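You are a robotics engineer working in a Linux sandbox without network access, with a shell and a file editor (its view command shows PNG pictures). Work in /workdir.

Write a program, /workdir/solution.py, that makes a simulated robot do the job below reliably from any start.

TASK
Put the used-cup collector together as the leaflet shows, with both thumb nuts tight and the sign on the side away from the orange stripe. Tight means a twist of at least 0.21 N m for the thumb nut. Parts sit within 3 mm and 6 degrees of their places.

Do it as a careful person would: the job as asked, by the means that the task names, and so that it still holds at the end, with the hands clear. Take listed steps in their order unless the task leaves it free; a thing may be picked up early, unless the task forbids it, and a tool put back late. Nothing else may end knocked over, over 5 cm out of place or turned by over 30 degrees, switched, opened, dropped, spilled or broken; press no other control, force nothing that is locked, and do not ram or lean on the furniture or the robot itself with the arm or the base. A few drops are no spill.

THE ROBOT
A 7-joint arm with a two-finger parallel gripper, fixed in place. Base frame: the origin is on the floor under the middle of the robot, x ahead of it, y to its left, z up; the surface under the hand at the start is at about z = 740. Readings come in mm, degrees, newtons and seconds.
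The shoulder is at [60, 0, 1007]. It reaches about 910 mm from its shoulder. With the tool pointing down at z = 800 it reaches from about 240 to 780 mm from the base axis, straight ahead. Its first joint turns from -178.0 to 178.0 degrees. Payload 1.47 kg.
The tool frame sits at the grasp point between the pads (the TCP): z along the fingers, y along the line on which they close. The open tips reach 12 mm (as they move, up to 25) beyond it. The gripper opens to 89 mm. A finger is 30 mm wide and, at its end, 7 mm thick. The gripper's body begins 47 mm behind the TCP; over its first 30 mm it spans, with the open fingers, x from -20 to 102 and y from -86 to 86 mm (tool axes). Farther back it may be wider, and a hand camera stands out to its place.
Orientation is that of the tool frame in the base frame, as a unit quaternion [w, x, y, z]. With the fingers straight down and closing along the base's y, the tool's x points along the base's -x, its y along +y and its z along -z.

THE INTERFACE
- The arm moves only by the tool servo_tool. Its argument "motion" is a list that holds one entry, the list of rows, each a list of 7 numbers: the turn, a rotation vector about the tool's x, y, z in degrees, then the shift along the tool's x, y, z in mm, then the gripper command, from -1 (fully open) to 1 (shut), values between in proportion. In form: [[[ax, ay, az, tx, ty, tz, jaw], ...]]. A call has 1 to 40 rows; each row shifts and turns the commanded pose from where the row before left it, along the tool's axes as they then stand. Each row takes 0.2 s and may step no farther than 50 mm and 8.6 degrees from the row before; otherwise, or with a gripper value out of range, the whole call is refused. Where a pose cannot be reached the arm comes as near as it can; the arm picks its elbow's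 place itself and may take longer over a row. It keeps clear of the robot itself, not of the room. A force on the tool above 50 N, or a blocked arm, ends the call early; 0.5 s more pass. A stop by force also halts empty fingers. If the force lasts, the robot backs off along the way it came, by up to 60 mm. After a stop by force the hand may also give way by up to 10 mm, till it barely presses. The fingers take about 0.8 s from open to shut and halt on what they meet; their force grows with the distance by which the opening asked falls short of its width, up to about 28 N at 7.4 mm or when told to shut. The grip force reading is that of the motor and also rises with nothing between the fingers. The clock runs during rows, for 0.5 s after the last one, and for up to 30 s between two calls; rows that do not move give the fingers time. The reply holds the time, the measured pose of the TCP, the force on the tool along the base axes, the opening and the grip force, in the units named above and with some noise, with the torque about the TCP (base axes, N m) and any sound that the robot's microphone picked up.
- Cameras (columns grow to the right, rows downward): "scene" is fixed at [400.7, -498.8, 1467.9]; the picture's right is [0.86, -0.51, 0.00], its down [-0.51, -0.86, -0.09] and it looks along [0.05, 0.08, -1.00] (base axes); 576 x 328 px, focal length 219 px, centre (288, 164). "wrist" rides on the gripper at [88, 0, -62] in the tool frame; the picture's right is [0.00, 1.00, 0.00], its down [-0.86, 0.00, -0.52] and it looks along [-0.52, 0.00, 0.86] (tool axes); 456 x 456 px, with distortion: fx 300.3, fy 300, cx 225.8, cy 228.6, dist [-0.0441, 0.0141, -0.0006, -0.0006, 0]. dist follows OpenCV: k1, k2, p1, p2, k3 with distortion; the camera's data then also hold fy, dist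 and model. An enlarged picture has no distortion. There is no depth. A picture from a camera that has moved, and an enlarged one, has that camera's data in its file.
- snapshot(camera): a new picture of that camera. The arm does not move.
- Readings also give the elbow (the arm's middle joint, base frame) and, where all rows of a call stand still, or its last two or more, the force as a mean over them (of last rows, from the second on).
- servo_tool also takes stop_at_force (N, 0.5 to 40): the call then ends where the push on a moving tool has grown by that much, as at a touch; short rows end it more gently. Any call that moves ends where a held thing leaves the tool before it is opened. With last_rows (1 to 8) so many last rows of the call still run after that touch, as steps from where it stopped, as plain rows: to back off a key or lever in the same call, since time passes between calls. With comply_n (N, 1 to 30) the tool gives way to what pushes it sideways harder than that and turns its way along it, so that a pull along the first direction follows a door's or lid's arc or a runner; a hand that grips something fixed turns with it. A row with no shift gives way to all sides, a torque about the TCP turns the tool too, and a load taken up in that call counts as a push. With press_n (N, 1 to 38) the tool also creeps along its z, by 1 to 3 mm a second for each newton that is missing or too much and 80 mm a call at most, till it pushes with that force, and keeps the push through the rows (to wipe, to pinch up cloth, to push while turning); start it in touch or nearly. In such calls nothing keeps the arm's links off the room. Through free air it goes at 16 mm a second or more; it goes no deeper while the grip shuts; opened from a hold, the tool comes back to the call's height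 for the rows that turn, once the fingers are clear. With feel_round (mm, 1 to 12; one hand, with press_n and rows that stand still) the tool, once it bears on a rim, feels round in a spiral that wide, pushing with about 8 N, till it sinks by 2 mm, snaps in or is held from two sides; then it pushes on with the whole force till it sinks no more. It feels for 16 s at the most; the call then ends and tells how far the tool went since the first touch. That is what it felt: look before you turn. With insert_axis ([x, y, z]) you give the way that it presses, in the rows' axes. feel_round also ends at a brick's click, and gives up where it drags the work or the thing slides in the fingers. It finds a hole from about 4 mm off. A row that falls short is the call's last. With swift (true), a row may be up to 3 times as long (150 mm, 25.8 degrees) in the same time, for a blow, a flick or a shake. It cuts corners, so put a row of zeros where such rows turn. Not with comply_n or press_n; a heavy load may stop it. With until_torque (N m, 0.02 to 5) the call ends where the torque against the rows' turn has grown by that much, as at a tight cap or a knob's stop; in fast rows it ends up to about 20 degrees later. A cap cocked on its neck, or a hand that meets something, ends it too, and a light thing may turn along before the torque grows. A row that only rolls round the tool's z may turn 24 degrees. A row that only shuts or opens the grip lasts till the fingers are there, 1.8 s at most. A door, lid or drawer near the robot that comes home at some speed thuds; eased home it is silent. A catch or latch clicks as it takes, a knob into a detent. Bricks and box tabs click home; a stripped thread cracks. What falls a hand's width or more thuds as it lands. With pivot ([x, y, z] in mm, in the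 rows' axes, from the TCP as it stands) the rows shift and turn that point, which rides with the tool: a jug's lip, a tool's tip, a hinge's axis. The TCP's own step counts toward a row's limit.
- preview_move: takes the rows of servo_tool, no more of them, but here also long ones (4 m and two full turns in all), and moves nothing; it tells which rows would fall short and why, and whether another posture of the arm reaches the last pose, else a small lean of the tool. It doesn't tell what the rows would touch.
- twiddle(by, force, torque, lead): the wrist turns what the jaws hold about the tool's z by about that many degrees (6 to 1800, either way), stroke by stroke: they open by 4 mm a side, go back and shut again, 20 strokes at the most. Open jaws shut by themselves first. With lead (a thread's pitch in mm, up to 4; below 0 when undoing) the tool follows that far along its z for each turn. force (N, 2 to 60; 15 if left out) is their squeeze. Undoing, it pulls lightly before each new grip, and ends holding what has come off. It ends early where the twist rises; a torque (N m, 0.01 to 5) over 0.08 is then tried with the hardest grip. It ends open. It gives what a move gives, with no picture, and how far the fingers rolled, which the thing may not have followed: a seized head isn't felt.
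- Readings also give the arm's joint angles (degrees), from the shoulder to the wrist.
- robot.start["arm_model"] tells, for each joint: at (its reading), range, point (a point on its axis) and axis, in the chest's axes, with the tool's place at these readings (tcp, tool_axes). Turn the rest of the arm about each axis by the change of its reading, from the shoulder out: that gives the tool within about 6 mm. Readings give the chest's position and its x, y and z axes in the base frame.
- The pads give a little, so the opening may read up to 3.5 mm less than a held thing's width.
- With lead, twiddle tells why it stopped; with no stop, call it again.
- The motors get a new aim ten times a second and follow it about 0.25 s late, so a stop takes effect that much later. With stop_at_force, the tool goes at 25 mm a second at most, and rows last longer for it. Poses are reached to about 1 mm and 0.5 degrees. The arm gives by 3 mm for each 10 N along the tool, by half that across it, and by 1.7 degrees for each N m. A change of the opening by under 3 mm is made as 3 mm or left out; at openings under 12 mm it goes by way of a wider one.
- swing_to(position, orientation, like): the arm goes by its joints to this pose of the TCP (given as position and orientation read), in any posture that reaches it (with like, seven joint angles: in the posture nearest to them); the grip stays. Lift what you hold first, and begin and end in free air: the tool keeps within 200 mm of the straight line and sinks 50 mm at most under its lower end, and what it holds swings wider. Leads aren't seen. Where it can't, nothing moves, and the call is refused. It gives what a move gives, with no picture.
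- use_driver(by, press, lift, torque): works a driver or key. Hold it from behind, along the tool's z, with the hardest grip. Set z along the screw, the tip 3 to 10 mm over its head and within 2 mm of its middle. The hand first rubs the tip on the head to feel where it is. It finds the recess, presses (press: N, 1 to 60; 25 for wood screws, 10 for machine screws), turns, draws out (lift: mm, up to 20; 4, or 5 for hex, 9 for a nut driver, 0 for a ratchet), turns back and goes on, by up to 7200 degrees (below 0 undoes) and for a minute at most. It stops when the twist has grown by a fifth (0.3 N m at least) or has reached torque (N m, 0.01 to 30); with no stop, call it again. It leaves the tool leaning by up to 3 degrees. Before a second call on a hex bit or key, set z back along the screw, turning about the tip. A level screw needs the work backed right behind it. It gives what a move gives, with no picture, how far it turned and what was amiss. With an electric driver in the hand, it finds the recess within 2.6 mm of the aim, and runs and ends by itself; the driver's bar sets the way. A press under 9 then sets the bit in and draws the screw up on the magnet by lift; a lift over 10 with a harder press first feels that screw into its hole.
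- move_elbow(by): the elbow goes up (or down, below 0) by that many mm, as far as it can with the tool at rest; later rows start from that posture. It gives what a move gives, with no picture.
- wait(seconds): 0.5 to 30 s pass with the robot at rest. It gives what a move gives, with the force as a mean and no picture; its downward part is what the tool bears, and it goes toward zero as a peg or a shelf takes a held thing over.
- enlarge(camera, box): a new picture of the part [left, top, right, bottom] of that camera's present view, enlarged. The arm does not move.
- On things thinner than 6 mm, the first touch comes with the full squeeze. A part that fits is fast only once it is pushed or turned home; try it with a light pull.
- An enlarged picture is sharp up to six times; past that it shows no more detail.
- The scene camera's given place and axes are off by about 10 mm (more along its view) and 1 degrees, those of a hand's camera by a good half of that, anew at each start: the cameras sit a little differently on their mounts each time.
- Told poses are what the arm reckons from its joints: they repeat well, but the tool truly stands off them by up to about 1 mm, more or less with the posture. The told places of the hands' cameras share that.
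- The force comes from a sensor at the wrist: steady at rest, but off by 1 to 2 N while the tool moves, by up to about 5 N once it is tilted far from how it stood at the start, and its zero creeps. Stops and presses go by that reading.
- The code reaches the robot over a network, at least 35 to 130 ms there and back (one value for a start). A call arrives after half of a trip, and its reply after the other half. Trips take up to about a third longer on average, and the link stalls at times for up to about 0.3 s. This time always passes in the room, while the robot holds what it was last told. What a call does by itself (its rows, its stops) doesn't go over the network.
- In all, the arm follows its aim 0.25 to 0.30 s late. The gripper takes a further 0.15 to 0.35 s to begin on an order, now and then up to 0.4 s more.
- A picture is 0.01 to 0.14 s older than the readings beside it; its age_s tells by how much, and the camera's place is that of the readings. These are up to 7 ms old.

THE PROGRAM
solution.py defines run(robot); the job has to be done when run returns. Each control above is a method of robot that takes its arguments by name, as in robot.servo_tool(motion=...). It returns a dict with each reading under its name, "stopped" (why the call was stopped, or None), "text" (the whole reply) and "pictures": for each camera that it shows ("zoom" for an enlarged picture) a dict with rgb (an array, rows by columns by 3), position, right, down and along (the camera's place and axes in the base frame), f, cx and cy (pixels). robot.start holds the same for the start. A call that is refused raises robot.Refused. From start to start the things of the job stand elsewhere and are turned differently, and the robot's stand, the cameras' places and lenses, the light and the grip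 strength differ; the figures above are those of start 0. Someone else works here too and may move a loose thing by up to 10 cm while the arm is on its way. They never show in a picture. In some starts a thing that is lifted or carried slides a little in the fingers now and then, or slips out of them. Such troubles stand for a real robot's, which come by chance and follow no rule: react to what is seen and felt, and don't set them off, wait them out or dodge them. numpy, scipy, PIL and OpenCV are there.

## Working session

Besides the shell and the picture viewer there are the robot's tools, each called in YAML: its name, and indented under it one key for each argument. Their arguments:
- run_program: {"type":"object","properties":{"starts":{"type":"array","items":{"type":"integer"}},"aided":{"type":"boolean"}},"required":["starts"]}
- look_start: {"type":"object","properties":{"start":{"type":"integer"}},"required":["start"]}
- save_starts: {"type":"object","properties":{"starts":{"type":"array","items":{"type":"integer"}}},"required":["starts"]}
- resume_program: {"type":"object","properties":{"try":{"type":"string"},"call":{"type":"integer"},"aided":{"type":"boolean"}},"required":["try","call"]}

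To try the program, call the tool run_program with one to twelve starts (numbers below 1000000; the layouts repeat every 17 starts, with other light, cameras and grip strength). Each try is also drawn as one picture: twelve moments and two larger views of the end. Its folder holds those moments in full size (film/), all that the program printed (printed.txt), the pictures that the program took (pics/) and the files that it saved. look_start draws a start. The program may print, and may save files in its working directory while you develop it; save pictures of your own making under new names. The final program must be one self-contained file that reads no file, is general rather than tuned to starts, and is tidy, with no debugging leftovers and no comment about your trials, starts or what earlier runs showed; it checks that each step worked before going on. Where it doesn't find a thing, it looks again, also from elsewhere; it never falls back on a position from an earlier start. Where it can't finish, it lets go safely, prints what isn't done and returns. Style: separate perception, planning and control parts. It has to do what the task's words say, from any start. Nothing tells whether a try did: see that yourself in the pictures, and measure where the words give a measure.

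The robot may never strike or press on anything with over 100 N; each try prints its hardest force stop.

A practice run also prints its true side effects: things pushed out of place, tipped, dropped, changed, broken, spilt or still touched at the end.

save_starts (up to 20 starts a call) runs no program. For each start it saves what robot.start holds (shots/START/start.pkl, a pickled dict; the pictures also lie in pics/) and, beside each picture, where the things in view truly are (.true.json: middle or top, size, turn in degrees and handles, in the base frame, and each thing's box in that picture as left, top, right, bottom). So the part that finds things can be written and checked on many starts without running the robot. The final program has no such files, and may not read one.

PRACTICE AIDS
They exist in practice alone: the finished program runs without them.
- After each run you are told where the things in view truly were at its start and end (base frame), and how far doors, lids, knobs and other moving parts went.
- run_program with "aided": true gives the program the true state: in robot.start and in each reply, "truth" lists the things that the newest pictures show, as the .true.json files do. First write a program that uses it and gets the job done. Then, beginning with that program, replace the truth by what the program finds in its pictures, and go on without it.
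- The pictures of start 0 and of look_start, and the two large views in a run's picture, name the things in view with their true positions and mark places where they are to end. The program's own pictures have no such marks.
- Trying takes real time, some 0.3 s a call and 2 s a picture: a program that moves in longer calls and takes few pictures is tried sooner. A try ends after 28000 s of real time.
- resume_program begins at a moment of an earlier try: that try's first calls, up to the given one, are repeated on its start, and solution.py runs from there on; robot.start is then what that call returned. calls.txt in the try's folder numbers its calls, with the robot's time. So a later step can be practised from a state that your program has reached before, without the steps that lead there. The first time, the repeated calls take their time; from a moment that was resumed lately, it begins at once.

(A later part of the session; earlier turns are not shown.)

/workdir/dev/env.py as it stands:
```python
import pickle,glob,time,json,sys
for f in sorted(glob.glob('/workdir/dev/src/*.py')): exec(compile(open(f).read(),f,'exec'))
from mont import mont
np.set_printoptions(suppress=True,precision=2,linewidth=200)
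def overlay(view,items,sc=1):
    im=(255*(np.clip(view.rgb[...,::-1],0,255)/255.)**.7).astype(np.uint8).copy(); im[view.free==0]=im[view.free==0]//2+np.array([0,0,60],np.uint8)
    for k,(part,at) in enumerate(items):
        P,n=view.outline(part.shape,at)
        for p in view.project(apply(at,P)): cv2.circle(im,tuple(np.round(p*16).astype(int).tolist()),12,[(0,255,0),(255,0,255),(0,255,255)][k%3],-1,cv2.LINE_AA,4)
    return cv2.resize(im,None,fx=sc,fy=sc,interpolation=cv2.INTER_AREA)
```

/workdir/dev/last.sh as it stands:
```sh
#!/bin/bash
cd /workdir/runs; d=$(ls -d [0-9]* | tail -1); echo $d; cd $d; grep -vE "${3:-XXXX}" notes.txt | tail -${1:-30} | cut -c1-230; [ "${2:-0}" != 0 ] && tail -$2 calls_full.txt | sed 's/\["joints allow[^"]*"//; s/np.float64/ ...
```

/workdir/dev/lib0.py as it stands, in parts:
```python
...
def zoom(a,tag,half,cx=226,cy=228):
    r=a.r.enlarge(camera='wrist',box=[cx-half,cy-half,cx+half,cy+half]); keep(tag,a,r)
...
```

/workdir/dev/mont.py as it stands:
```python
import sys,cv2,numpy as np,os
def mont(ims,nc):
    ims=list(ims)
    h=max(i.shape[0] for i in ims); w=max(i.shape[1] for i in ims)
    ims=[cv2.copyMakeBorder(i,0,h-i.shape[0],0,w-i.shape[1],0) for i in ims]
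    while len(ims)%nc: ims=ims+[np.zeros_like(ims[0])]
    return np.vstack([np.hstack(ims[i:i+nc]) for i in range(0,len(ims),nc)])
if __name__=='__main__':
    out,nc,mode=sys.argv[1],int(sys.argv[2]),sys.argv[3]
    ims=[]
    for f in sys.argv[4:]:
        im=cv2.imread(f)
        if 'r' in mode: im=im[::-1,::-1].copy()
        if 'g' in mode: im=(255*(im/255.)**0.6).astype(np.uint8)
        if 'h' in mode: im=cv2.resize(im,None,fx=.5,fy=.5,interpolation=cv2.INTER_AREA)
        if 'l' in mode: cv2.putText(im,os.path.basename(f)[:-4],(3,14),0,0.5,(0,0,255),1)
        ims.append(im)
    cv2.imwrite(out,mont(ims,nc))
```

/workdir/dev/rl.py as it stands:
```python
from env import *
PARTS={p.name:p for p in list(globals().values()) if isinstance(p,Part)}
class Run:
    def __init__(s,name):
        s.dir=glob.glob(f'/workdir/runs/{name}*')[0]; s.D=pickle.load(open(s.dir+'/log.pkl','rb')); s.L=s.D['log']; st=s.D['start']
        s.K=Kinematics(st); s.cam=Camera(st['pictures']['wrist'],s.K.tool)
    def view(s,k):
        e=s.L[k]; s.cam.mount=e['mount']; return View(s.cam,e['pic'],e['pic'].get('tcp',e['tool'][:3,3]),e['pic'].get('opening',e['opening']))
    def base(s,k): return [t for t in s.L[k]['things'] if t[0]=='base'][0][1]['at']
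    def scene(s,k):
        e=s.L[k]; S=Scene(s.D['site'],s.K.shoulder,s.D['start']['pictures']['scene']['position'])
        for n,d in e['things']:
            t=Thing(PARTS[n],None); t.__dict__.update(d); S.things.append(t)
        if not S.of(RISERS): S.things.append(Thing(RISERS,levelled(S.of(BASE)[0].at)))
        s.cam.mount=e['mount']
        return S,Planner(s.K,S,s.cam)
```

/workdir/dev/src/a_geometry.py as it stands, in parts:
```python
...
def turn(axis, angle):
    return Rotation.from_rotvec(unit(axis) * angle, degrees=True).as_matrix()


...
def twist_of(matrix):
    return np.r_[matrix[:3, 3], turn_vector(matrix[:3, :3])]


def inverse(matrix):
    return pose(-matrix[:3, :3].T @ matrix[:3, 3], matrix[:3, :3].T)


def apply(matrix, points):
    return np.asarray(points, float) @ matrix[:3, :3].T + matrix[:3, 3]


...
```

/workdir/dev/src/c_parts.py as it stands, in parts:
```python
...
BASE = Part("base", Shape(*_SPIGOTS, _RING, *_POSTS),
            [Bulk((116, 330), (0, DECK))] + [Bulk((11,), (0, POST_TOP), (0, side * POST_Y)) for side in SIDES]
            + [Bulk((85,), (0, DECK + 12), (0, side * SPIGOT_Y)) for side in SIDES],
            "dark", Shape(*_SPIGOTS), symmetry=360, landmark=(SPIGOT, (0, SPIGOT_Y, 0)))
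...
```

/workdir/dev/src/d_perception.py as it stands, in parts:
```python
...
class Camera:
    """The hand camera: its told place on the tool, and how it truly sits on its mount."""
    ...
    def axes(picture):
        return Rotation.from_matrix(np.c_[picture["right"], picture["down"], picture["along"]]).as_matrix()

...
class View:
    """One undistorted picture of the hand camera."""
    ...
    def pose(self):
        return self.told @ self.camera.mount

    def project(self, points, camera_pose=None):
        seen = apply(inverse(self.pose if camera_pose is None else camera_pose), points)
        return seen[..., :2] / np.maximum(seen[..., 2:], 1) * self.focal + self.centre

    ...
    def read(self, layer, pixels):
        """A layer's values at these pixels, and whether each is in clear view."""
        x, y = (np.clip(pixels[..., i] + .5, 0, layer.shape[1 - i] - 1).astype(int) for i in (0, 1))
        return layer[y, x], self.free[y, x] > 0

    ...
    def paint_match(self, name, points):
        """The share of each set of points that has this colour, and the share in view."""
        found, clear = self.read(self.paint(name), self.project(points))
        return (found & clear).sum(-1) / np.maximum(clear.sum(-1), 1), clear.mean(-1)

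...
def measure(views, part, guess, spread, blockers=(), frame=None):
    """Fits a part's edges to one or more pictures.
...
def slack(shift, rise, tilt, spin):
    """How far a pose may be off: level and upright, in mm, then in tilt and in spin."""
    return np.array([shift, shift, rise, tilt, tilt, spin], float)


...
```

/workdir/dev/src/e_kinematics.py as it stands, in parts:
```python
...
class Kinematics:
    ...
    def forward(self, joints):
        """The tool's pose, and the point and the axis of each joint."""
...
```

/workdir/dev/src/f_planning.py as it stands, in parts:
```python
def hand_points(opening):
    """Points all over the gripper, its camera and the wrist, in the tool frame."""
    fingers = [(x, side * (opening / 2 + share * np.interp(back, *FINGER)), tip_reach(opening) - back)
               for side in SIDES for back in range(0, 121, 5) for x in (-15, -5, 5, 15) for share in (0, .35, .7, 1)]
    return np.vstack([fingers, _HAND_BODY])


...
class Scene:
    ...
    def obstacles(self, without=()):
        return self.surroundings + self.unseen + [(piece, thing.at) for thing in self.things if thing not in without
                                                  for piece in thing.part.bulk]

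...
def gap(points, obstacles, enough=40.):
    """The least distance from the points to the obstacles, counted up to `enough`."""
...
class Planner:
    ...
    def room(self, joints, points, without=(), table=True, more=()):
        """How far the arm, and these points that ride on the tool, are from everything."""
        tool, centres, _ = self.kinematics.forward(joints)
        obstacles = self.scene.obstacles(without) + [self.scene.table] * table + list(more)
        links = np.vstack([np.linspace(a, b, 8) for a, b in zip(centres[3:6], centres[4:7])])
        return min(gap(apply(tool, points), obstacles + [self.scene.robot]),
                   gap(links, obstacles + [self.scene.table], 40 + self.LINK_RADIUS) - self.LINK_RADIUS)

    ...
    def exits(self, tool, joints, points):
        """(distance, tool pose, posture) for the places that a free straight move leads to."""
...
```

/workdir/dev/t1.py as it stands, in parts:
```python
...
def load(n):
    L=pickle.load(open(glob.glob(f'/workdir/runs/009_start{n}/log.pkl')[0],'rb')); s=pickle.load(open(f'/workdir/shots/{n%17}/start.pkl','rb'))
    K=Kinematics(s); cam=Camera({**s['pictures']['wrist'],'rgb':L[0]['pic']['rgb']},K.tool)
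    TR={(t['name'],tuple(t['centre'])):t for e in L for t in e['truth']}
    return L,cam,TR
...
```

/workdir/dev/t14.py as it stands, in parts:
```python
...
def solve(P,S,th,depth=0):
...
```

run_program:
  starts: [111,112,113,114]

```text
start 111: the program ran to its end; ended at 683 s after 337 calls; force stops 0; side effects: none; picture: runs/032_start111/film.png
truly, at the start (base frame, mm): drain bottle middle [236.0, -576.0, 800.0], turned -133.0 degrees; top plate middle [377.0, -226.0, 757.0], turned -133.0 degrees; cup tube middle [598.0, -6.0, 805.0], turned -134.0 degrees; cup tube middle [726.0, -193.0, 805.0], turned 65.0 degrees; drain funnel middle [327.0, -670.0, 775.0], turned -44.0 degrees; strainer middle [215.0, -424.0, 752.0], turned -149.0 degrees; cup sign middle [128.0, -531.0, 795.0], turned -135.0 degrees; thumb nut middle [162.0, -323.0, 747.0], turned -36.0 degrees; thumb nut middle [134.0, -399.0, 747.0], turned -50.0 degrees; cup collector base middle [431.0, -361.0, 824.0], turned -135.0 degrees; cup collector leaflet middle [561.0, -491.0, 973.0], turned -135.0 degrees
truly, at the end (base frame, mm): top plate middle [432.0, -361.0, 895.0], turned -135.0 degrees; cup tube middle [489.0, -303.0, 819.0], turned 122.0 degrees; cup tube middle [374.0, -419.0, 819.0], turned 156.0 degrees; drain funnel middle [353.0, -672.0, 760.0], turned -71.0 degrees; cup sign middle [128.0, -531.0, 795.0], turned -135.0 degrees; thumb nut middle [162.0, -323.0, 747.0], turned -36.0 degrees; thumb nut middle [327.0, -464.0, 905.0], turned -65.0 degrees; cup collector leaflet middle [561.0, -491.0, 973.0], turned -135.0 degrees; cup collector base middle [431.0, -361.0, 824.0], turned -135.0 degrees
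truly, parts that move: brown tea-break box left lid wing turns from 90 (shut) to 0 (open) degrees: 0 at the start, 0 to 0 on the way, 0 at the end; brown tea-break box left inner wall turns from 90 (shut) to 0 (open) degrees: 0 at the start, 0 to 0 on the way, 0 at the end; brown tea-break box left back ear turns from 90 (shut) to 0 (open) degrees: 0 at the start, 0 to 0 on the way, 0 at the end; brown tea-break box left wall top turns from 90 (shut) to 0 (open) degrees: 0 at the start, 0 to 0 on the way, 0 at the end; brown tea-break box left outer wall turns from 90 (shut) to 0 (open) degrees: -0 at the start, -0 to -0 on the way, -0 at the end
Trying again: the arm was stopped on its way (stopped in row 4: the held thing left the tool; the commanded pose is now the measured one).
Trying again: there is no free way for the arm.
Trying again: there is no free way for the arm.
Trying again: there is no free way for the arm.
Trying again: there is no free way for the arm.
Trying again: there is no free way for the arm.
Trying again: there is no free way for the arm.
Trying again: there is no free way for the arm.
Stopped: there is no free way for the arm. Not done: the thumb nuts, the funnel, the strainer, the sign.
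The hand could not be taken clear: there is no free way for the arm.
real 662 s, cpu 236 s

start 112: the program ran to its end; ended at 700 s after 340 calls; force stops 0; side effects: none; picture: runs/032_start112/film.png
truly, at the start (base frame, mm): drain bottle middle [253.0, -533.0, 800.0], turned -41.0 degrees; top plate middle [315.0, -244.0, 761.0], turned -135.0 degrees; cup tube middle [637.0, -28.0, 805.0], turned 29.0 degrees; cup tube middle [711.0, -210.0, 805.0], turned 84.0 degrees; drain funnel middle [377.0, -721.0, 775.0], turned 153.0 degrees; strainer middle [209.0, -455.0, 752.0], turned -147.0 degrees; cup sign middle [128.0, -531.0, 795.0], turned -135.0 degrees; thumb nut middle [128.0, -436.0, 747.0], turned -124.0 degrees; thumb nut middle [61.0, -496.0, 747.0], turned 128.0 degrees; green tea pack middle [-35.0, -615.0, 749.0], turned -131.0 degrees; cup collector base middle [431.0, -361.0, 824.0], turned -135.0 degrees; cup collector leaflet middle [561.0, -491.0, 973.0], turned -135.0 degrees
truly, at the end (base frame, mm): drain bottle middle [253.0, -533.0, 800.0], turned -41.0 degrees; top plate middle [315.0, -244.0, 761.0], turned -135.0 degrees; cup tube middle [637.0, -28.0, 805.0], turned 29.0 degrees; cup tube middle [711.0, -210.0, 805.0], turned 84.0 degrees; drain funnel middle [377.0, -721.0, 775.0], turned 153.0 degrees; strainer middle [209.0, -455.0, 752.0], turned -147.0 degrees; cup sign middle [128.0, -531.0, 795.0], turned -135.0 degrees; thumb nut middle [128.0, -436.0, 747.0], turned -124.0 degrees; thumb nut middle [61.0, -496.0, 747.0], turned 128.0 degrees
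truly, parts that move: brown tea-break box left inner wall turns from 90 (shut) to 0 (open) degrees: 0 at the start, 0 to 0 on the way, 0 at the end; brown tea-break box left wall top turns from 90 (shut) to 0 (open) degrees: 0 at the start, 0 to 0 on the way, 0 at the end; brown tea-break box left outer wall turns from 90 (shut) to 0 (open) degrees: -0 at the start, -0 to -0 on the way, -0 at the end; brown tea-break box left front ear turns from 90 (shut) to 0 (open) degrees: -0 at the start, -0 to -0 on the way, -0 at the end
Trying again: the base is nowhere to be seen.
Trying again: the base is nowhere to be seen.
Trying again: the base is nowhere to be seen.
Trying again: the base is nowhere to be seen.
Trying again: the base is nowhere to be seen.
Trying again: the base is nowhere to be seen.
Stopped: the base is nowhere to be seen. Not done: finding the parts, finding the stripe, the drain bottle, the cup tubes, the top plate, the thumb nuts, the funnel, the strainer, the sign.
real 497 s, cpu 126 s

start 113: the program ran to its end; ended at 1318 s after 504 calls; force stops 0; side effects: none; picture: runs/032_start113/film.png
truly, at the start (base frame, mm): drain bottle middle [212.0, -519.0, 800.0], turned -139.0 degrees; top plate middle [243.0, -244.0, 761.0], turned -132.0 degrees; cup tube middle [437.0, -82.0, 805.0], turned 145.0 degrees; cup tube middle [645.0, -130.0, 805.0], turned 137.0 degrees; drain funnel middle [116.0, -561.0, 775.0], turned -32.0 degrees; strainer middle [181.0, -674.0, 752.0], turned -154.0 degrees; cup sign middle [57.0, -531.0, 795.0], turned -135.0 degrees; thumb nut middle [162.0, -481.0, 747.0], turned 57.0 degrees; thumb nut middle [28.0, -500.0, 747.0], turned -95.0 degrees; green tea pack middle [-106.0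, -615.0, 749.0], turned -131.0 degrees; brown tea-break box left inner wall middle [-278.0, -621.0, 741.0], turned to 0.0 degrees (shut 90.0, open 0.0); brown tea-break box left wall top middle [-303.0, -645.0, 741.0], turned to 0.0 degrees (shut 90.0, open 0.0)
truly, at the end (base frame, mm): drain bottle middle [360.0, -361.0, 814.0], turned 146.0 degrees; top plate middle [360.0, -361.0, 895.0], turned -135.0 degrees; cup tube middle [302.0, -418.0, 819.0], turned 26.0 degrees; cup tube middle [418.0, -302.0, 819.0], turned -133.0 degrees; drain funnel middle [310.0, -663.0, 760.0], turned 134.0 degrees; strainer middle [181.0, -674.0, 752.0], turned -154.0 degrees; cup sign middle [57.0, -531.0, 795.0], turned -135.0 degrees; thumb nut middle [256.0, -464.0, 897.0], turned 71.0 degrees; thumb nut middle [464.0, -257.0, 897.0], turned 66.0 degrees; cup collector leaflet middle [490.0, -491.0, 973.0], turned -135.0 degrees; cup collector base middle [360.0, -361.0, 824.0], turned -135.0 degrees
truly, parts that move: brown tea-break box left inner wall turns from 90 (shut) to 0 (open) degrees: 0 at the start, 0 to 0 on the way, 0 at the end; brown tea-break box left wall top turns from 90 (shut) to 0 (open) degrees: 0 at the start, 0 to 0 on the way, 0 at the end; brown tea-break box left back ear turns from 90 (shut) to 0 (open) degrees: 0 at the start, 0 to 0 on the way, 0 at the end; brown tea-break box left outer wall turns from 90 (shut) to 0 (open) degrees: -0 at the start, -0 to -0 on the way, -0 at the end; brown tea-break box left lid wing turns from 90 (shut) to 0 (open) degrees: 0 at the start, 0 to 0 on the way, 0 at the end
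Trying again: the arm was stopped on its way (stopped in row 30: the arm was blocked (arm near the robot's body); the commanded pose is now the measured one).
Trying again: the arm was stopped on its way (stopped in row 4: the arm was blocked (arm near the robot's body); the commanded pose is now the measured one).
Trying again: a thumb nut has not taken the full twist.
Trying again: the arm was stopped on its way (the held thing left the tool; the commanded pose is now the measured one).
Trying again: there is no way to take the drain funnel.
Trying again: there is no way to take the drain funnel.
Trying again: there is no way to take the drain funnel.
Trying again: there is no way to take the drain funnel.
Trying again: there is no way to take the drain funnel.
Stopped: there is no way to take the drain funnel. Not done: the funnel, the strainer, the sign.
real 1439 s, cpu 300 s

start 114: the program ran to its end; ended at 1056 s after 437 calls; force stops 0; side effects: none; picture: runs/032_start114/film.png
truly, at the start (base frame, mm): drain bottle middle [495.0, -273.0, 800.0], turned -6.0 degrees; top plate middle [269.0, -12.0, 760.0], turned -91.0 degrees; cup tube middle [351.0, 252.0, 805.0], turned 170.0 degrees; cup tube middle [498.0, 317.0, 805.0], turned 59.0 degrees; drain funnel middle [454.0, -332.0, 760.0], turned 110.0 degrees; strainer middle [345.0, -241.0, 752.0], turned -108.0 degrees; cup sign middle [367.0, -385.0, 795.0], turned -90.0 degrees; thumb nut middle [246.0, -379.0, 747.0], turned 42.0 degrees; thumb nut middle [585.0, -378.0, 747.0], turned 82.0 degrees; green tea pack middle [310.0, -560.0, 749.0], turned -86.0 degrees; brown tea-break box left inner wall middle [193.0, -686.0, 741.0], turned to 0.0 degrees (shut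 90.0, open 0.0); brown tea-break box left wall top middle [193.0, -720.0, 741.0], turned to 0.0 degrees (shut 90.0, open 0.0)
truly, at the end (base frame, mm): top plate middle [460.0, -50.0, 895.0], turned -90.0 degrees; cup tube middle [460.0, -131.0, 819.0], turned 139.0 degrees; cup tube middle [460.0, 32.0, 819.0], turned -151.0 degrees; drain funnel middle [461.0, -50.0, 903.0], turned 30.0 degrees; strainer middle [460.0, -50.0, 939.0], turned 102.0 degrees; cup sign middle [507.0, -50.0, 945.0], turned -90.0 degrees; thumb nut middle [460.0, 97.0, 897.0], turned 145.0 degrees; thumb nut middle [460.0, -197.0, 897.0], turned -153.0 degrees; cup collector leaflet middle [644.0, -50.0, 973.0], turned -90.0 degrees; cup collector base middle [460.0, -50.0, 824.0], turned -90.0 degrees
truly, parts that move: brown tea-break box left inner wall turns from 90 (shut) to 0 (open) degrees: 0 at the start, 0 to 0 on the way, 0 at the end; brown tea-break box left wall top turns from 90 (shut) to 0 (open) degrees: 0 at the start, 0 to 0 on the way, 0 at the end; brown tea-break box left outer wall turns from 90 (shut) to 0 (open) degrees: -0 at the start, -0 to -0 on the way, -0 at the end; brown tea-break box left front ear turns from 90 (shut) to 0 (open) degrees: -0 at the start, -0 to -0 on the way, -0 at the end
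Trying again: the sign leans in its slot.
Trying again: the sign leans in its slot.
The collector is put together.
real 1149 s, cpu 140 s
```

```bash
cd /workdir/runs/032_start111; grep -n "" notes.txt | sed -n '/done: top plate/,$p' | cut -d: -f2- | cut -c1-210 | head -34; grep -E "TROUBLE|dropped" notes.txt | head -3 | cut -c1-120
```

```text
76/302 done: top plate
77/307 locate: thumb nut m0.77 e0.77 v1.00 at[-183.7 -237.7    0.3] tilt0.6
78/312 before grasp: thumb nut m0.52 e0.52 v1.00 at[-182.8 -238.1    0.7] tilt0.1 [  0.     0.    27.77   0.   180.     0.  ]
79/315 grip: 30.00 [ 0.2 -0.1 -0.3]
80/319 in hand: thumb nut m0.77 e0.77 v0.69 at[-183.5 -237.4   39.9] tilt0.1 [-0.13 -0.1   0.1   0.21  0.13  0.  ] 30.00 [ 0.3 -0.1 -0.5]
81/324 in hand: thumb nut m0.81 e0.81 v0.68 at[   0.1 -146.6  184.9] tilt0.2 [-0.04 -0.01  0.03  0.01  0.08 -0.  ] 30.00 [ 0.2 -0.3 -0.3]
82/324 carrier: base m0.38 e0.84 v0.27 at[ 0.   0.1 -0. ] tilt0.0 [ 0.01  0.14 -0.02  0.    0.    0.  ]
83/326 lowered: [  -0.3    -0.09    0.42    0.08    0.27 -105.21] stopped in row 5: the force on the tool  [ 0.  -0.8  0.5] [ 0.02  0.   -0.03]
84/330 fitted: thumb nut m0.58 e0.58 v0.97 at[   0.1 -147.   158.4] tilt0.7 [ 0.04 -0.1   0.89  0.25 -0.69  0.  ]
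85/330 done: thumb nut
86/330 TROUBLE: there is no free way for the arm
87/331 TROUBLE: there is no free way for the arm
88/332 TROUBLE: there is no free way for the arm
89/333 TROUBLE: there is no free way for the arm
90/334 TROUBLE: there is no free way for the arm
91/335 TROUBLE: there is no free way for the arm
92/336 TROUBLE: there is no free way for the arm
7/57 TROUBLE: the arm was stopped on its way (stopped in row 4: the held thing left the tool; the commanded pose is now 
8/60 dropped: drain bottle [ -21.62 -271.31  205.64]
41/181 TROUBLE: there is no free way for the arm
```

```bash
cd /workdir/runs/032_start112; ls pics | head -8; python /workdir/dev/mont.py /workdir/dev/m1.png 4 x $(ls pics/*zoom.png | head -4)
```

```text
000_scene.json
000_scene.png
000_wrist.json
000_wrist.png
005_zoom.json
005_zoom.png
008_zoom.json
008_zoom.png
```

View /workdir/dev/m1.png

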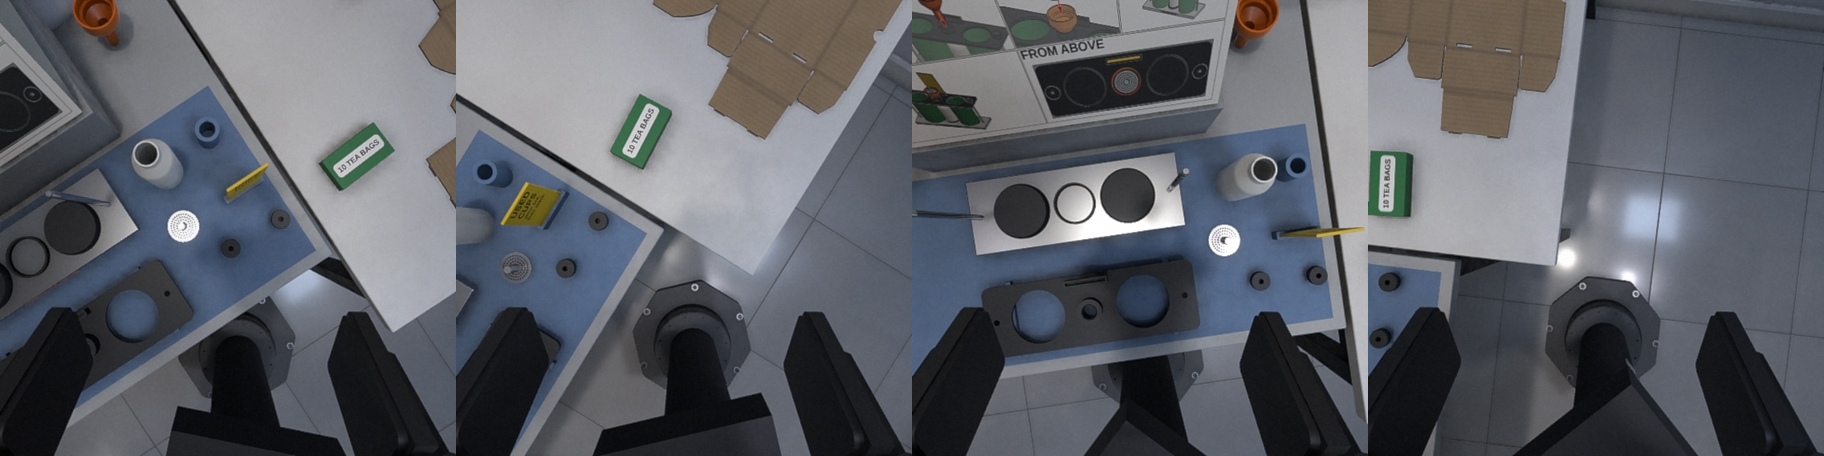

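```bash
cd /workdir/dev; cat > t19.py <<'EOF'
from rl import *
from PIL import Image
def pic_of(d,name):
    j=json.load(open(f'{d}/pics/{name}.json')); j['rgb']=np.array(Image.open(f'{d}/pics/{name}.png').convert('RGB')); return j
def view_of(R,name,opening=88.9):
    p=pic_of(R.dir,name); cam=pose(p['position'],Camera.axes(p)); tool=cam@inverse(R.cam.on_tool)
    return View(R.cam,p,tool[:3,3],opening)
if __name__=='__main__':
    R=Run('032_start112'); print(R.cam.balance, sorted(x[-12:-4] for x in glob.glob(R.dir+'/pics/*zoom.png'))[:4])
    v=view_of(R,'011_zoom'); B=pose([431,-361,740],turn(Z,-45))
    px=v.project(apply(B,BASE.flecks)); c=v.read(v.rgb,px)[0]; print(c[:6], np.median(v.rgb[...,1]), v.paint_match('dark',apply(B,BASE.flecks)))
    s=measure([v],BASE,B,slack(8,4,.7,3)); print(s.edges,s.in_view,s.merit)
    im=R.D['start']['pictures']['wrist']['rgb']; print(im[-56:-16,10:50].mean((0,1)),im[-56:-16,-50:-10].mean((0,1)))
EOF
python t19.py
```

```text
[1.25 0.94 0.88] ['005_zoom', '008_zoom', '012_zoom', '016_zoom']Traceback (most recent call last):
  File "/workdir/dev/t19.py", line 10, in <module>
    v=view_of(R,'011_zoom'); B=pose([431,-361,740],turn(Z,-45))
  File "/workdir/dev/t19.py", line 6, in view_of
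    p=pic_of(R.dir,name); cam=pose(p['position'],Camera.axes(p)); tool=cam@inverse(R.cam.on_tool)
  File "/workdir/dev/t19.py", line 4, in pic_of
    j=json.load(open(f'{d}/pics/{name}.json')); j['rgb']=np.array(Image.open(f'{d}/pics/{name}.png').convert('RGB')); return j
                ~~~~^^^^^^^^^^^^^^^^^^^^^^^^^
FileNotFoundError: [Errno 2] No such file or directory: '/workdir/runs/032_start112/pics/011_zoom.json'
```

```bash
cd /workdir/dev; sed -i "s/011_zoom/012_zoom/" t19.py; python t19.py; python - <<'EOF'
import pickle,glob,numpy as np
np.set_printoptions(precision=2,suppress=True)
for f in sorted(glob.glob('/workdir/shots/*/start.pkl'),key=lambda f:int(f.split('/')[-2]))[:24]+glob.glob('/workdir/runs/032*/log.pkl'):
    s=pickle.load(open(f,'rb')); s=s.get('start',s); im=s['pictures']['wrist']['rgb'].astype(float)
    c=im[-56:-16,np.r_[10:50,-50:-10]].mean((0,1)); m=np.median(im[:300].reshape(-1,3),0); w=np.percentile(im[:300].reshape(-1,3),90,axis=0)
    print(f.split('/')[-2], c, c.mean()/c, m.mean()/m, w.mean()/w)
EOF
```

```text
[1.25 0.94 0.88] ['005_zoom', '008_zoom', '012_zoom', '016_zoom']
[[61.35 46.62 45.33]
 [51.47 38.65 37.64]
 [56.91 43.08 41.21]
 [71.55 53.42 51.75]
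 [57.43 43.06 42.1 ]
 [53.87 40.29 39.41]] 84.845505 (np.float64(0.025), np.float64(1.0))
0.9209335949653844 0.9434523809523809 0.4604667974826922
[11.13 12.38 14.46] [26.   36.84 38.42]
0 [15.2  15.77 16.6 ] [1.04 1.01 0.96] [1.24 1.02 0.82] [0.99 1.   1.01]
1 [19.39 19.64 21.51] [1.04 1.03 0.94] [1.08 1.   0.93] [1.   1.01 0.99]
2 [25.77 26.58 27.57] [1.03 1.   0.97] [1.05 1.03 0.93] [1.02 1.   0.99]
3 [19.07 22.29 23.99] [1.14 0.98 0.91] [1.3  0.99 0.82] [1.09 0.99 0.93]
4 [22.38 22.44 23.35] [1.02 1.01 0.97] [1.07 1.02 0.93] [0.98 1.   1.02]
5 [19.27 19.59 21.38] [1.04 1.03 0.94] [1.11 1.02 0.9 ] [1.   1.02 0.98]
6 [18.57 19.3  19.35] [1.03 0.99 0.99] [1.18 1.02 0.85] [1.21 1.02 0.83]
7 [17.09 18.64 21.4 ] [1.11 1.02 0.89] [1.21 1.03 0.83] [1.01 1.   0.99]
8 [20.79 24.63 26.79] [1.16 0.98 0.9 ] [1.21 1.02 0.84] [1.04 1.07 0.91]
9 [18.86 18.84 19.57] [1.01 1.01 0.98] [1.15 0.99 0.89] [0.98 1.02 1.  ]
10 [17.64 19.1  20.66] [1.08 1.   0.93] [1.19 1.01 0.85] [1.01 0.99 1.  ]
11 [23.52 25.73 26.85] [1.08 0.99 0.94] [1.23 1.01 0.84] [1. 1. 1.]
12 [ 9.67 10.22 11.16] [1.07 1.01 0.93] [1.19 1.02 0.85] [0.99 1.   1.01]
13 [17.72 17.15 16.3 ] [0.96 0.99 1.05] [1.07 0.98 0.96] [0.95 0.99 1.07]
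14 [22.87 27.57 30.03] [1.17 0.97 0.89] [1.23 1.02 0.83] [1.06 1.02 0.93]
15 [24.86 27.13 27.91] [1.07 0.98 0.95] [1.19 1.02 0.85] [1.03 1.02 0.95]
16 [18.63 18.91 21.22] [1.05 1.04 0.92] [1.23 1.01 0.83] [0.99 1.01 1.  ]
032_start114 [16.38 17.55 18.64] [1.07 1.   0.94] [1.21 1.02 0.84] [1.02 0.99 1.  ]
032_start111 [29.53 31.6  31.68] [1.05 0.98 0.98] [1.16 1.01 0.88] [0.99 0.99 1.02]
032_start112 [18.56 24.61 26.44] [1.25 0.94 0.88] [1.21 1.02 0.84] [1.03 1.02 0.95]
032_start113 [10.75 11.61 13.39] [1.11 1.03 0.89] [1.16 1.   0.88] [1.03 1.   0.97]
```

```bash
cd /workdir/dev; cat > t20.py <<'EOF'
from rl import *
for d in sorted(glob.glob('/workdir/runs/02[78]*')+glob.glob('/workdir/runs/032*')+glob.glob('/workdir/runs/024*')):
    try: R=Run(d.split('/')[-1])
    except Exception as e: continue
    out={}
    for k,e in enumerate(R.L):
        if e['tag'] in('locate','before grasp','carrier') and e['items'] and e['pic'] is not None:
            n,at=e['items'][0]; v=R.view(k); c,ok=v.read(v.rgb/R.cam.balance+4,v.project(apply(at,PARTS[n].flecks)))
            if ok.sum()>10: out.setdefault(n,[]).append(np.median(np.c_[np.log(c[ok,2]/c[ok,0]),np.log(c[ok,1]**2/c[ok,0]/c[ok,2])],0))
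    im=R.D['start']['pictures']['wrist']['rgb'].astype(float); w=np.percentile(im[:300].reshape(-1,3),90,axis=0)
    print(d[-8:],'fing %.2f wh %.2f'%(np.log(R.cam.balance[0]/R.cam.balance[2]),np.log(w[2]/w[0])),' '.join('%s %s'%(n[-5:],np.median(out[n],0)) for n in ('base','top plate','thumb nut','drain bottle','strainer') if n in out))
EOF
python t20.py
```

```text
4_start6 fing 0.04 wh 0.37 plate [ 0.   -0.06] ainer [ 0.07 -0.02]
start102 fing -0.03 wh -0.08 base [0.17 0.56] plate [-0.09 -0.01] b nut [-0.07 -0.  ] ottle [-0.07  0.02] ainer [ 0.01 -0.01]
start103 fing 0.11 wh 0.02 base [0.21 0.45] plate [ 0.06 -0.02] b nut [ 0.07 -0.03] ottle [0.04 0.02] ainer [ 0.11 -0.01]
start104 fing -0.04 wh -0.01 base [0.04 0.02] plate [-0.  0.] b nut [-0.   -0.01] ottle [0.   0.03] ainer [ 0.05 -0.  ]
start105 fing 0.12 wh 0.09 base [0.22 0.48] plate [ 0.05 -0.04] b nut [ 0.04 -0.02] ottle [0.03 0.02] ainer [ 0.05 -0.02]
start106 fing 0.23 wh 0.26 base [0.16 0.03] plate [ 0.09 -0.04] b nut [ 0.13 -0.04] ottle [0.08 0.01] ainer [ 0.08 -0.02]
start107 fing 0.04 wh -0.02 base [0.16 0.46] plate [0.16 0.04] b nut [0.08 0.05] ottle [0.04 0.08] ainer [-0.    0.05]
start109 fing -0.14 wh -0.17 base [-0.01  0.32] plate [-0.09  0.  ] b nut [-0.17  0.01] ottle [-0.14  0.04]
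start110 fing 0.21 wh 0.03 base [0.32 0.51] plate [ 0.1  -0.02] b nut [ 0.13 -0.01] ottle [0.07 0.03]
start124 fing -0.03 wh -0.09 ottle [-0.09  0.01]
start126 fing -0.01 wh -0.03 base [0.06 0.29] plate [-0.03 -0.03] b nut [-0.08 -0.01] ottle [-0.1   0.02]
start111 fing 0.07 wh -0.03 base [0.19 0.44] plate [ 0.06 -0.01] b nut [ 0.11 -0.02] ottle [0.07 0.03]
start112 fing 0.35 wh 0.08 
start113 fing 0.22 wh 0.07 base [0.23 0.21] plate [ 0.15 -0.04] b nut [ 0.08 -0.03] ottle [ 0.09 -0.01]
start114 fing 0.13 wh 0.02 base [0.2  0.71] plate [0.06 0.  ] b nut [ 0.07 -0.  ] ottle [0.06 0.04] ainer [0.08 0.  ]
```

```bash
cd /workdir/dev; grep -v "search\|examined" ../runs/032_start111/notes.txt | sed -n '5,32p' | cut -c1-170; grep -E "^(32[5-9]|330) " ../runs/032_start111/calls_full.txt | cut -c1-330; cat > t21.py <<'EOF'
from rl import *
R=Run('032_start111')
for k in (41,86):
    S,P=R.scene(k); e=R.L[k]; pts=hand_points(e['opening']); b=R.base(k)
    q=R.K.solve(e['aim']); print(k,'q',q, twist_of(inverse(b)@e['aim']), e['held'] and e['held'][0])
    if q is not None: print(P.room(q,pts), [(round(d),round(P.room(j,pts))) for d,_,j in P.exits(e['aim'],q,pts)])
EOF
python t21.py
```

```text
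4/49 before grasp: drain bottle m0.79 e0.79 v1.00 at[  13.2 -290.     0.5] tilt0.1 [  0.     0.    86.07   0.   180.     0.  ]
5/52 grip: 53.50 [0.5 0.2 0.1]
6/56 in hand: drain bottle m0.90 e0.90 v0.54 at[  13.4 -290.3   40.4] tilt0.1 [-0.13 -0.17  0.5   0.03 -0.02 -0.  ] 53.50 [ 0.4  0.1 -0.6]
7/57 TROUBLE: the arm was stopped on its way (stopped in row 4: the held thing left the tool; the commanded pose is now the measured one)
8/60 dropped: drain bottle [ -21.62 -271.31  205.64]
16/90 stopover: drain bottle [ -30.69 -365.85   26.82    0.08   90.15   -0.14]
17/95 before grasp: drain bottle m0.91 e0.91 v0.58 at[  56.1 -265.    25.5] tilt88.6 [   7.95    0.     21.4    -0.   -100.     -0.  ]
18/98 grip: 53.50 [ 0.3 -0.4  0.3]
19/102 in hand: drain bottle m0.80 e0.80 v0.65 at[  56.2 -264.9   66.2] tilt88.9 [-0.05 -0.09  0.33 -0.   -0.21 -0.17] 53.50 [ 0.4 -0.4 -0.5]
20/107 in hand: drain bottle m0.77 e0.78 v0.66 at[ -29.2 -370.1   61.2] tilt88.0 [ 0.03  0.05  2.18  0.    1.49 -0.13] 53.20 [-2.1 -2.7  9.1]
21/110 lowered: [ -30.73   -8.01    2.86    2.21   -0.8  -178.9 ] stopped in row 2: the force on the tool  [0.7 1.8 4. ] [0.16 0.01 0.04]
29/146 before grasp: drain bottle m0.76 e0.76 v1.00 at[ -17.5 -381.7   27.3] tilt90.6 [   7.95    0.     79.4    -0.   -100.     -0.  ]
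30/149 grip: 53.50 [ 0.2 -0.1 -0.6]
31/153 in hand: drain bottle m0.92 e0.92 v0.74 at[ -17.9 -381.8   67.7] tilt90.9 [ 0.24 -0.08  0.24 -0.    0.05  0.29] 53.50 [ 0.2  0.  -0.9]
32/158 in hand: drain bottle m0.94 e0.94 v0.74 at[-0.2  0.2 39.9] tilt0.2 [-0.03  0.02 -0.08 -0.04 -0.03 -0.  ] 53.50 [ 0.  -0.8  0.5]
33/158 carrier: base m0.23 e0.91 v0.13 at[-0.7 -0.4 -0.1] tilt0.0 [-0.65 -0.37 -0.06 -0.01  0.01  0.04]
34/160 lowered: [   0.04    0.25   -0.42   -0.18    0.13 -135.03] stopped in row 4: the force on the tool  [-0.3 -1.2  1. ] [0.01 0.11 0.14]
35/164 fitted: drain bottle m0.84 e0.84 v1.00 at[ 0.1  0.3 13.9] tilt0.1 [ 0.08  0.26 -0.12  0.05  0.02 -0.  ]
36/164 done: drain bottle
37/169 locate: cup tube m0.62 e0.83 v1.00 at[ 89.9 327.1  -0.4] tilt0.1
38/174 before grasp: cup tube m0.78 e0.78 v0.92 at[ 89.8 326.9  -0.5] tilt0.1 [  0.    44.5  126.65 180.    -0.     0.  ]
39/177 grip: 5.30 [ 0.4 -0.2 -0.2]
40/181 in hand: cup tube m0.87 e0.87 v0.54 at[ 88.9 328.3  38.4] tilt0.4 [ 0.04 -1.07 -0.24 -0.32  0.2  -0.11] 5.30 [-0.2 -0.2 -1.7]
41/181 TROUBLE: there is no free way for the arm
42/187 in hand: cup tube m0.81 e0.81 v0.55 at[ 89.6 326.9  24.4] tilt0.0 [-0.03 -0.26 -0.06  0.06 -0.06  0.09] 5.30 [ 0.3  0.  -1.5]
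43/190 lowered: [ 0.24 -0.15 -0.31 -0.12 -0.05  0.17] None [-0.4 -0.1  2.2] [ 0.1   0.08 -0.02]
51/226 before grasp: cup tube m0.77 e0.77 v0.82 at[ 90.3 327.2  -0.5] tilt0.0 [  0.    44.5  126.65   0.   180.     0.  ]
52/229 grip: 5.30 [-0.2 -0.2  0. ]
325 servo_tool {'rows': 3, 'sum': [0.01, -0.08, 0.0, 0.13, 0.01, 14.06], 'jaw': np.float64(1.0)} -> [327.3, -464.9, 939.1] [0.3, 0.0, -0.1] [0.0, 0.06, -0.02] 30.0 22.2 ["joints allow a turn about the tool's z of: [270.0, -90.0]"]
326 servo_tool {'stop_at_force': 5, 'rows': 5, 'sum': [-0.0, -0.0, 0.0, 0.04, 0.02, 16.5], 'jaw': np.float64(1.0)} -> [326.8, -464.7, 926.0] [0.0, -0.8, 0.5] [0.02, 0.0, -0.03] 30.0 21.9 stopped in row 5: the force on the tool changed by as much as was asked; the commanded pose now lies on the row's line, as far along as the too
327 servo_tool {'rows': 2, 'sum': [0.0, 0.0, 0.0, 0.0, 0.0, 0.0], 'jaw': np.float64(-0.03)} -> [326.8, -464.7, 926.0] [0.0, -0.2, -0.1] [0.03, 0.01, -0.01] 45.9 0.1 ["joints allow a turn about the tool's z of: [270.0, -90.0]"]
328 servo_tool {'rows': 7, 'sum': [-0.0, -0.0, 0.0, 0.0, 0.0, -60.0], 'jaw': np.float64(-0.03)} -> [327.0, -464.9, 986.2] [0.2, -0.3, -0.4] [0.05, 0.03, -0.03] 45.9 0.0 ["joints allow a turn about the tool's z of: [270.0, -90.0]"]
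329 wait {'seconds': 0.5} -> [327.0, -464.9, 985.9] [0.3, -0.5, -0.5] [0.08, 0.05, -0.03] 45.9 0.2 []
330 enlarge {'camera': 'wrist', 'box': [168, 181, 259, 272]} -> 
41 q [-12.5   53.29   0.    47.24   0.05  79.32   2.48] [  67.77  365.3   166.25 -173.78  -46.55    0.06] cup tube
30.664091061445447 [(0, 31), (60, 40), (100, 40), (140, 40), (180, 40), (220, 40), (260, 40), (300, 40), (340, 40)]
86 q [-60.02  12.11   0.    98.79  -0.14  69.17 -89.99] [   0.38 -147.09  245.66 -142.77 -109.55    0.46] None
3.2948475248310842 [(0, 3)]
```

```bash
cd /workdir/dev; cat >> t21.py <<'EOF'
print(R.D['start']['pictures']['scene']['position'], R.K.forward(q)[1][3:])
for o in S.obstacles():
    c=R.K.forward(q)[1]; links=np.vstack([np.linspace(a,b,8) for a,b in zip(c[3:6],c[4:7])])
    g=min(gap(apply(e['aim'],pts),[o]),gap(links,[o],100)-58)
    if g<30: print(o[0].half,o[1][:3,3],g)
for n in range(17):
    s=pickle.load(open(f'/workdir/shots/{n}/start.pkl','rb')); print(n,np.round(s['pictures']['scene']['position']),end=' ')
EOF
python t21.py | tail -8
```

```text
86 q [-60.02  12.11   0.    98.79  -0.14  69.17 -89.99] [   0.38 -147.09  245.66 -142.77 -109.55    0.46] None
3.2948475248310842 [(0, 3)]
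[ 399.2 -496.3 1309.1] [[ 116.2   -97.74 1282.62]
 [ 289.92 -398.9  1232.74]
 [ 289.92 -398.9  1232.74]
 [ 327.63 -464.66 1135.66]]
[ 50.  50. 115.] [ 399.2 -496.3 1309.1] 3.116072659388692
0 [ 401. -499. 1468.] 1 [ 224.  490. 1473.] 2 [ 228.  491. 1314.] 3 [ 230.  495. 1314.] 4 [  51. -645. 1469.] 5 [ 395. -641. 1312.] 6 [ 221. -490. 1312.] 7 [ 231. -640. 1470.] 8 [ 217. -643. 1310.] 9 [  58. -497. 1312.] 10 [ 226. -646. 1310.] 11 [  48. -642. 1471.] 12 [ 402. -640. 1313.] 13 [ 398. -499. 1469.] 14 [ 217. -643. 1310.] 15 [ 220. -645. 1310.] 16 [ 222. -496. 1469.] 
```

View /workdir/runs/032_start111/film.png

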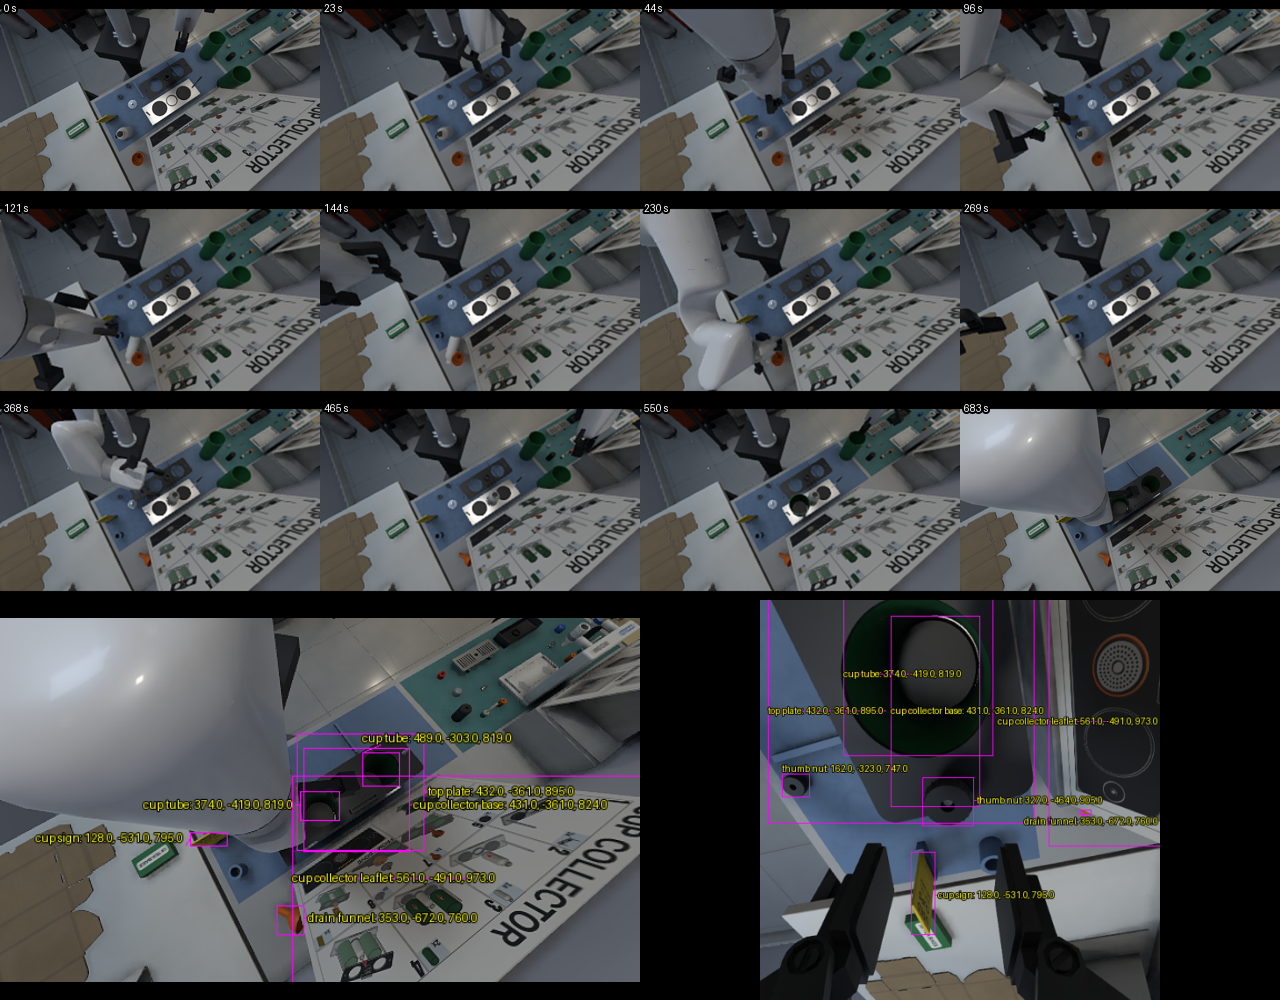

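```bash
cd /workdir/runs/032_start113; grep -E "TROUBLE|turned|dropped|examined|stopover|things" notes.txt | cut -c1-230 | head -34; grep -B3 -A1 "blocked" calls_full.txt | grep -v enlarge | sed 's/\["joints allow[^"]*"//; s/np.float64//' | cut -c1-260; grep twiddle calls_full.txt | sed 's/\["joints allow[^"]*"//; s/np.float64//' | cut -c1-330 | tail -5
```

```text
1/42 things: 9 [('base', [0.0, 0.0, 0.0, 0.0, 0.0, 0.0]), ("plate's risers", [-0.0, 0.0, -0.0, 0.0, 0.0, 0.0]), ('top plate', [-166.0, -1.0, 10.0, 0.0, 0.0, 3.0]), ('cup tube', [-144.0, 252.0, -1.0, 0.0, 0.0, 45.0]), ('cup tube', 
30/131 TROUBLE: the arm was stopped on its way (stopped in row 30: the arm was blocked (arm near the robot's body); the commanded pose is now the measured one)
31/135 TROUBLE: the arm was stopped on its way (stopped in row 4: the arm was blocked (arm near the robot's body); the commanded pose is now the measured one)
60/227 turned: thumb nut m0.55 e0.55 v1.00 at[ -0.5 146.8 154.3] tilt0.0 2.50  gap 4.34
61/235 turned: thumb nut m0.60 e0.60 v1.00 at[ -0.4 146.9 151.4] tilt0.1 2.50  gap 1.44
62/243 turned: thumb nut m0.68 e0.68 v1.00 at[  -0.2 -147.   155. ] tilt0.1 2.50  gap 4.99
63/251 turned: thumb nut m0.67 e0.67 v1.00 at[  -0.1 -147.   152. ] tilt0.1 2.50  gap 1.98
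64/259 turned: thumb nut m0.62 e0.62 v1.00 at[  -0.3 -146.7  150.6] tilt0.1 0.79  gap 0.58
65/267 turned: thumb nut m0.61 e0.61 v1.00 at[  -0.4 -146.8  150. ] tilt0.1 2.50 the twist at the wrist rose to the torque asked for gap 0.03
66/275 turned: thumb nut m0.40 e0.40 v1.00 at[ -0.5 146.9 151.7] tilt0.1 2.50 it turns too hard, or the strokes slip, at about 0.26 N m gap 1.70
67/276 TROUBLE: a thumb nut has not taken the full twist
68/284 turned: thumb nut m0.60 e0.60 v1.00 at[ -0.5 146.8 150.3] tilt0.0 2.50 the twist at the wrist rose to the torque asked for gap 0.34
69/292 turned: thumb nut m0.62 e0.62 v1.00 at[  -0.5 -146.8  150.4] tilt0.2 2.50 the twist at the wrist rose to the torque asked for gap 0.43
74/311 TROUBLE: the arm was stopped on its way (the held thing left the tool; the commanded pose is now the measured one)
75/314 dropped: drain funnel [   5.69 -203.64  261.02]
80/345 examined: drain funnel m0.89 e0.89 v1.00 at[ 152.6 -228.7    7.4] tilt70.6
83/345 TROUBLE: there is no way to take the drain funnel
88/375 examined: drain funnel m0.89 e0.89 v1.00 at[ 152.9 -228.6    7.4] tilt70.2
91/375 TROUBLE: there is no way to take the drain funnel
96/405 examined: drain funnel m0.88 e0.88 v1.00 at[ 152.6 -228.8    7.4] tilt70.3
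99/405 TROUBLE: there is no way to take the drain funnel
104/435 examined: drain funnel m0.89 e0.89 v1.00 at[ 152.7 -228.7    7.5] tilt70.2
107/435 TROUBLE: there is no way to take the drain funnel
112/465 examined: drain funnel m0.89 e0.89 v1.00 at[ 152.7 -228.7    7.3] tilt70.3
115/465 TROUBLE: there is no way to take the drain funnel
120/495 examined: drain funnel m0.89 e0.89 v1.00 at[ 152.6 -228.8    7.4] tilt70.2
123/495 TROUBLE: there is no way to take the drain funnel
128 swing_to {'position': [200.6, -233.2, 1051.9], 'like': [-82.1, -58.2, 0.0, 153.4, 29.6, 74.0, -72.9]} REFUSED it found no way there; nothing moved
129 servo_tool {'rows': 1, 'sum': [-0.27, 0.15, 0.26, -0.4, -0.66, 0.29], 'jaw': (0.24)} -> [429.0, -343.6, 942.6] [-0.2, 0.2, -0.4] [-0.03, -0.01, 0.0] 34.0 0.0 ]
130 servo_tool {'rows': 40, 'sum': [-0.3, 18.03, 17.83, -143.82, -62.33, -116.56], 'jaw': (0.24)} -> [267.3, -299.8, 1039.3] [-0.2, 0.1, 0.4] [-0.04, 0.0, -0.02] 34.0 0.1 ]
131 servo_tool {'rows': 33, 'sum': [-6.76, 13.75, 9.58, -67.03, -57.57, -40.39], 'jaw': (0.24)} -> [207.2, -243.0, 1053.4] [0.3, 0.0, 0.5] [-0.01, 0.08, -0.03] 34.0 0.1 stopped in row 30: the arm was blocked (arm near the robot's body); the commanded pose is n
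132 wait {'seconds': 0.5} -> [207.2, -242.9, 1053.3] [0.2, 0.0, 0.5] [-0.01, 0.07, -0.02] 34.0 0.0 []
133 swing_to {'position': [200.6, -233.2, 1051.9], 'like': [-82.1, -58.2, 0.0, 153.4, 29.6, 74.0, -72.9]} REFUSED it found no way there; nothing moved
134 servo_tool {'rows': 1, 'sum': [-0.03, 0.03, 0.1, -0.51, -0.1, 0.52], 'jaw': (0.24)} -> [207.1, -242.8, 1052.0] [0.0, 0.1, 0.4] [-0.03, 0.03, -0.04] 34.0 0.1 ]
135 servo_tool {'rows': 8, 'sum': [-1.24, 2.26, 1.07, -7.85, -7.77, -3.56], 'jaw': (0.24)} -> [204.5, -239.9, 1052.7] [0.1, 0.0, -0.2] [-0.03, 0.0, -0.03] 34.0 0.1 stopped in row 4: the arm was blocked (arm near the robot's body); the commanded pose is now the
136 wait {'seconds': 0.5} -> [204.5, -239.9, 1052.7] [0.0, 0.1, -0.2] [-0.04, -0.01, -0.03] 34.0 0.0 []
257 twiddle {'by': 283.16520754359226, 'lead': (1.25)} -> [256.8, -464.3, 918.8] [-0.2, 0.3, 0.0] [-0.07, -0.04, 0.01] 44.4 0.0 []
265 twiddle {'by': 900.0, 'lead': (1.25), 'torque': 0.3} -> [256.2, -464.3, 917.9] [0.1, 0.2, 0.1] [-0.05, 0.01, 0.01] 45.2 0.1 the twist at the wrist rose to the torque asked for []
273 twiddle {'by': 900.0, 'lead': (1.25), 'torque': 0.3} -> [465.0, -256.6, 918.4] [0.0, 0.3, -0.2] [-0.06, 0.0, 0.02] 44.0 0.1 it turns too hard, or the strokes slip, at about 0.26 N m []
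282 twiddle {'by': 900.0, 'lead': (1.25), 'torque': 0.3} -> [464.1, -256.4, 919.6] [0.0, -0.1, -0.1] [-0.01, -0.01, 0.01] 45.2 0.1 the twist at the wrist rose to the torque asked for []
290 twiddle {'by': 900.0, 'lead': (1.25), 'torque': 0.3} -> [256.1, -464.2, 918.3] [-0.2, 0.5, -0.1] [-0.09, -0.04, 0.02] 44.4 0.2 the twist at the wrist rose to the torque asked for []
```

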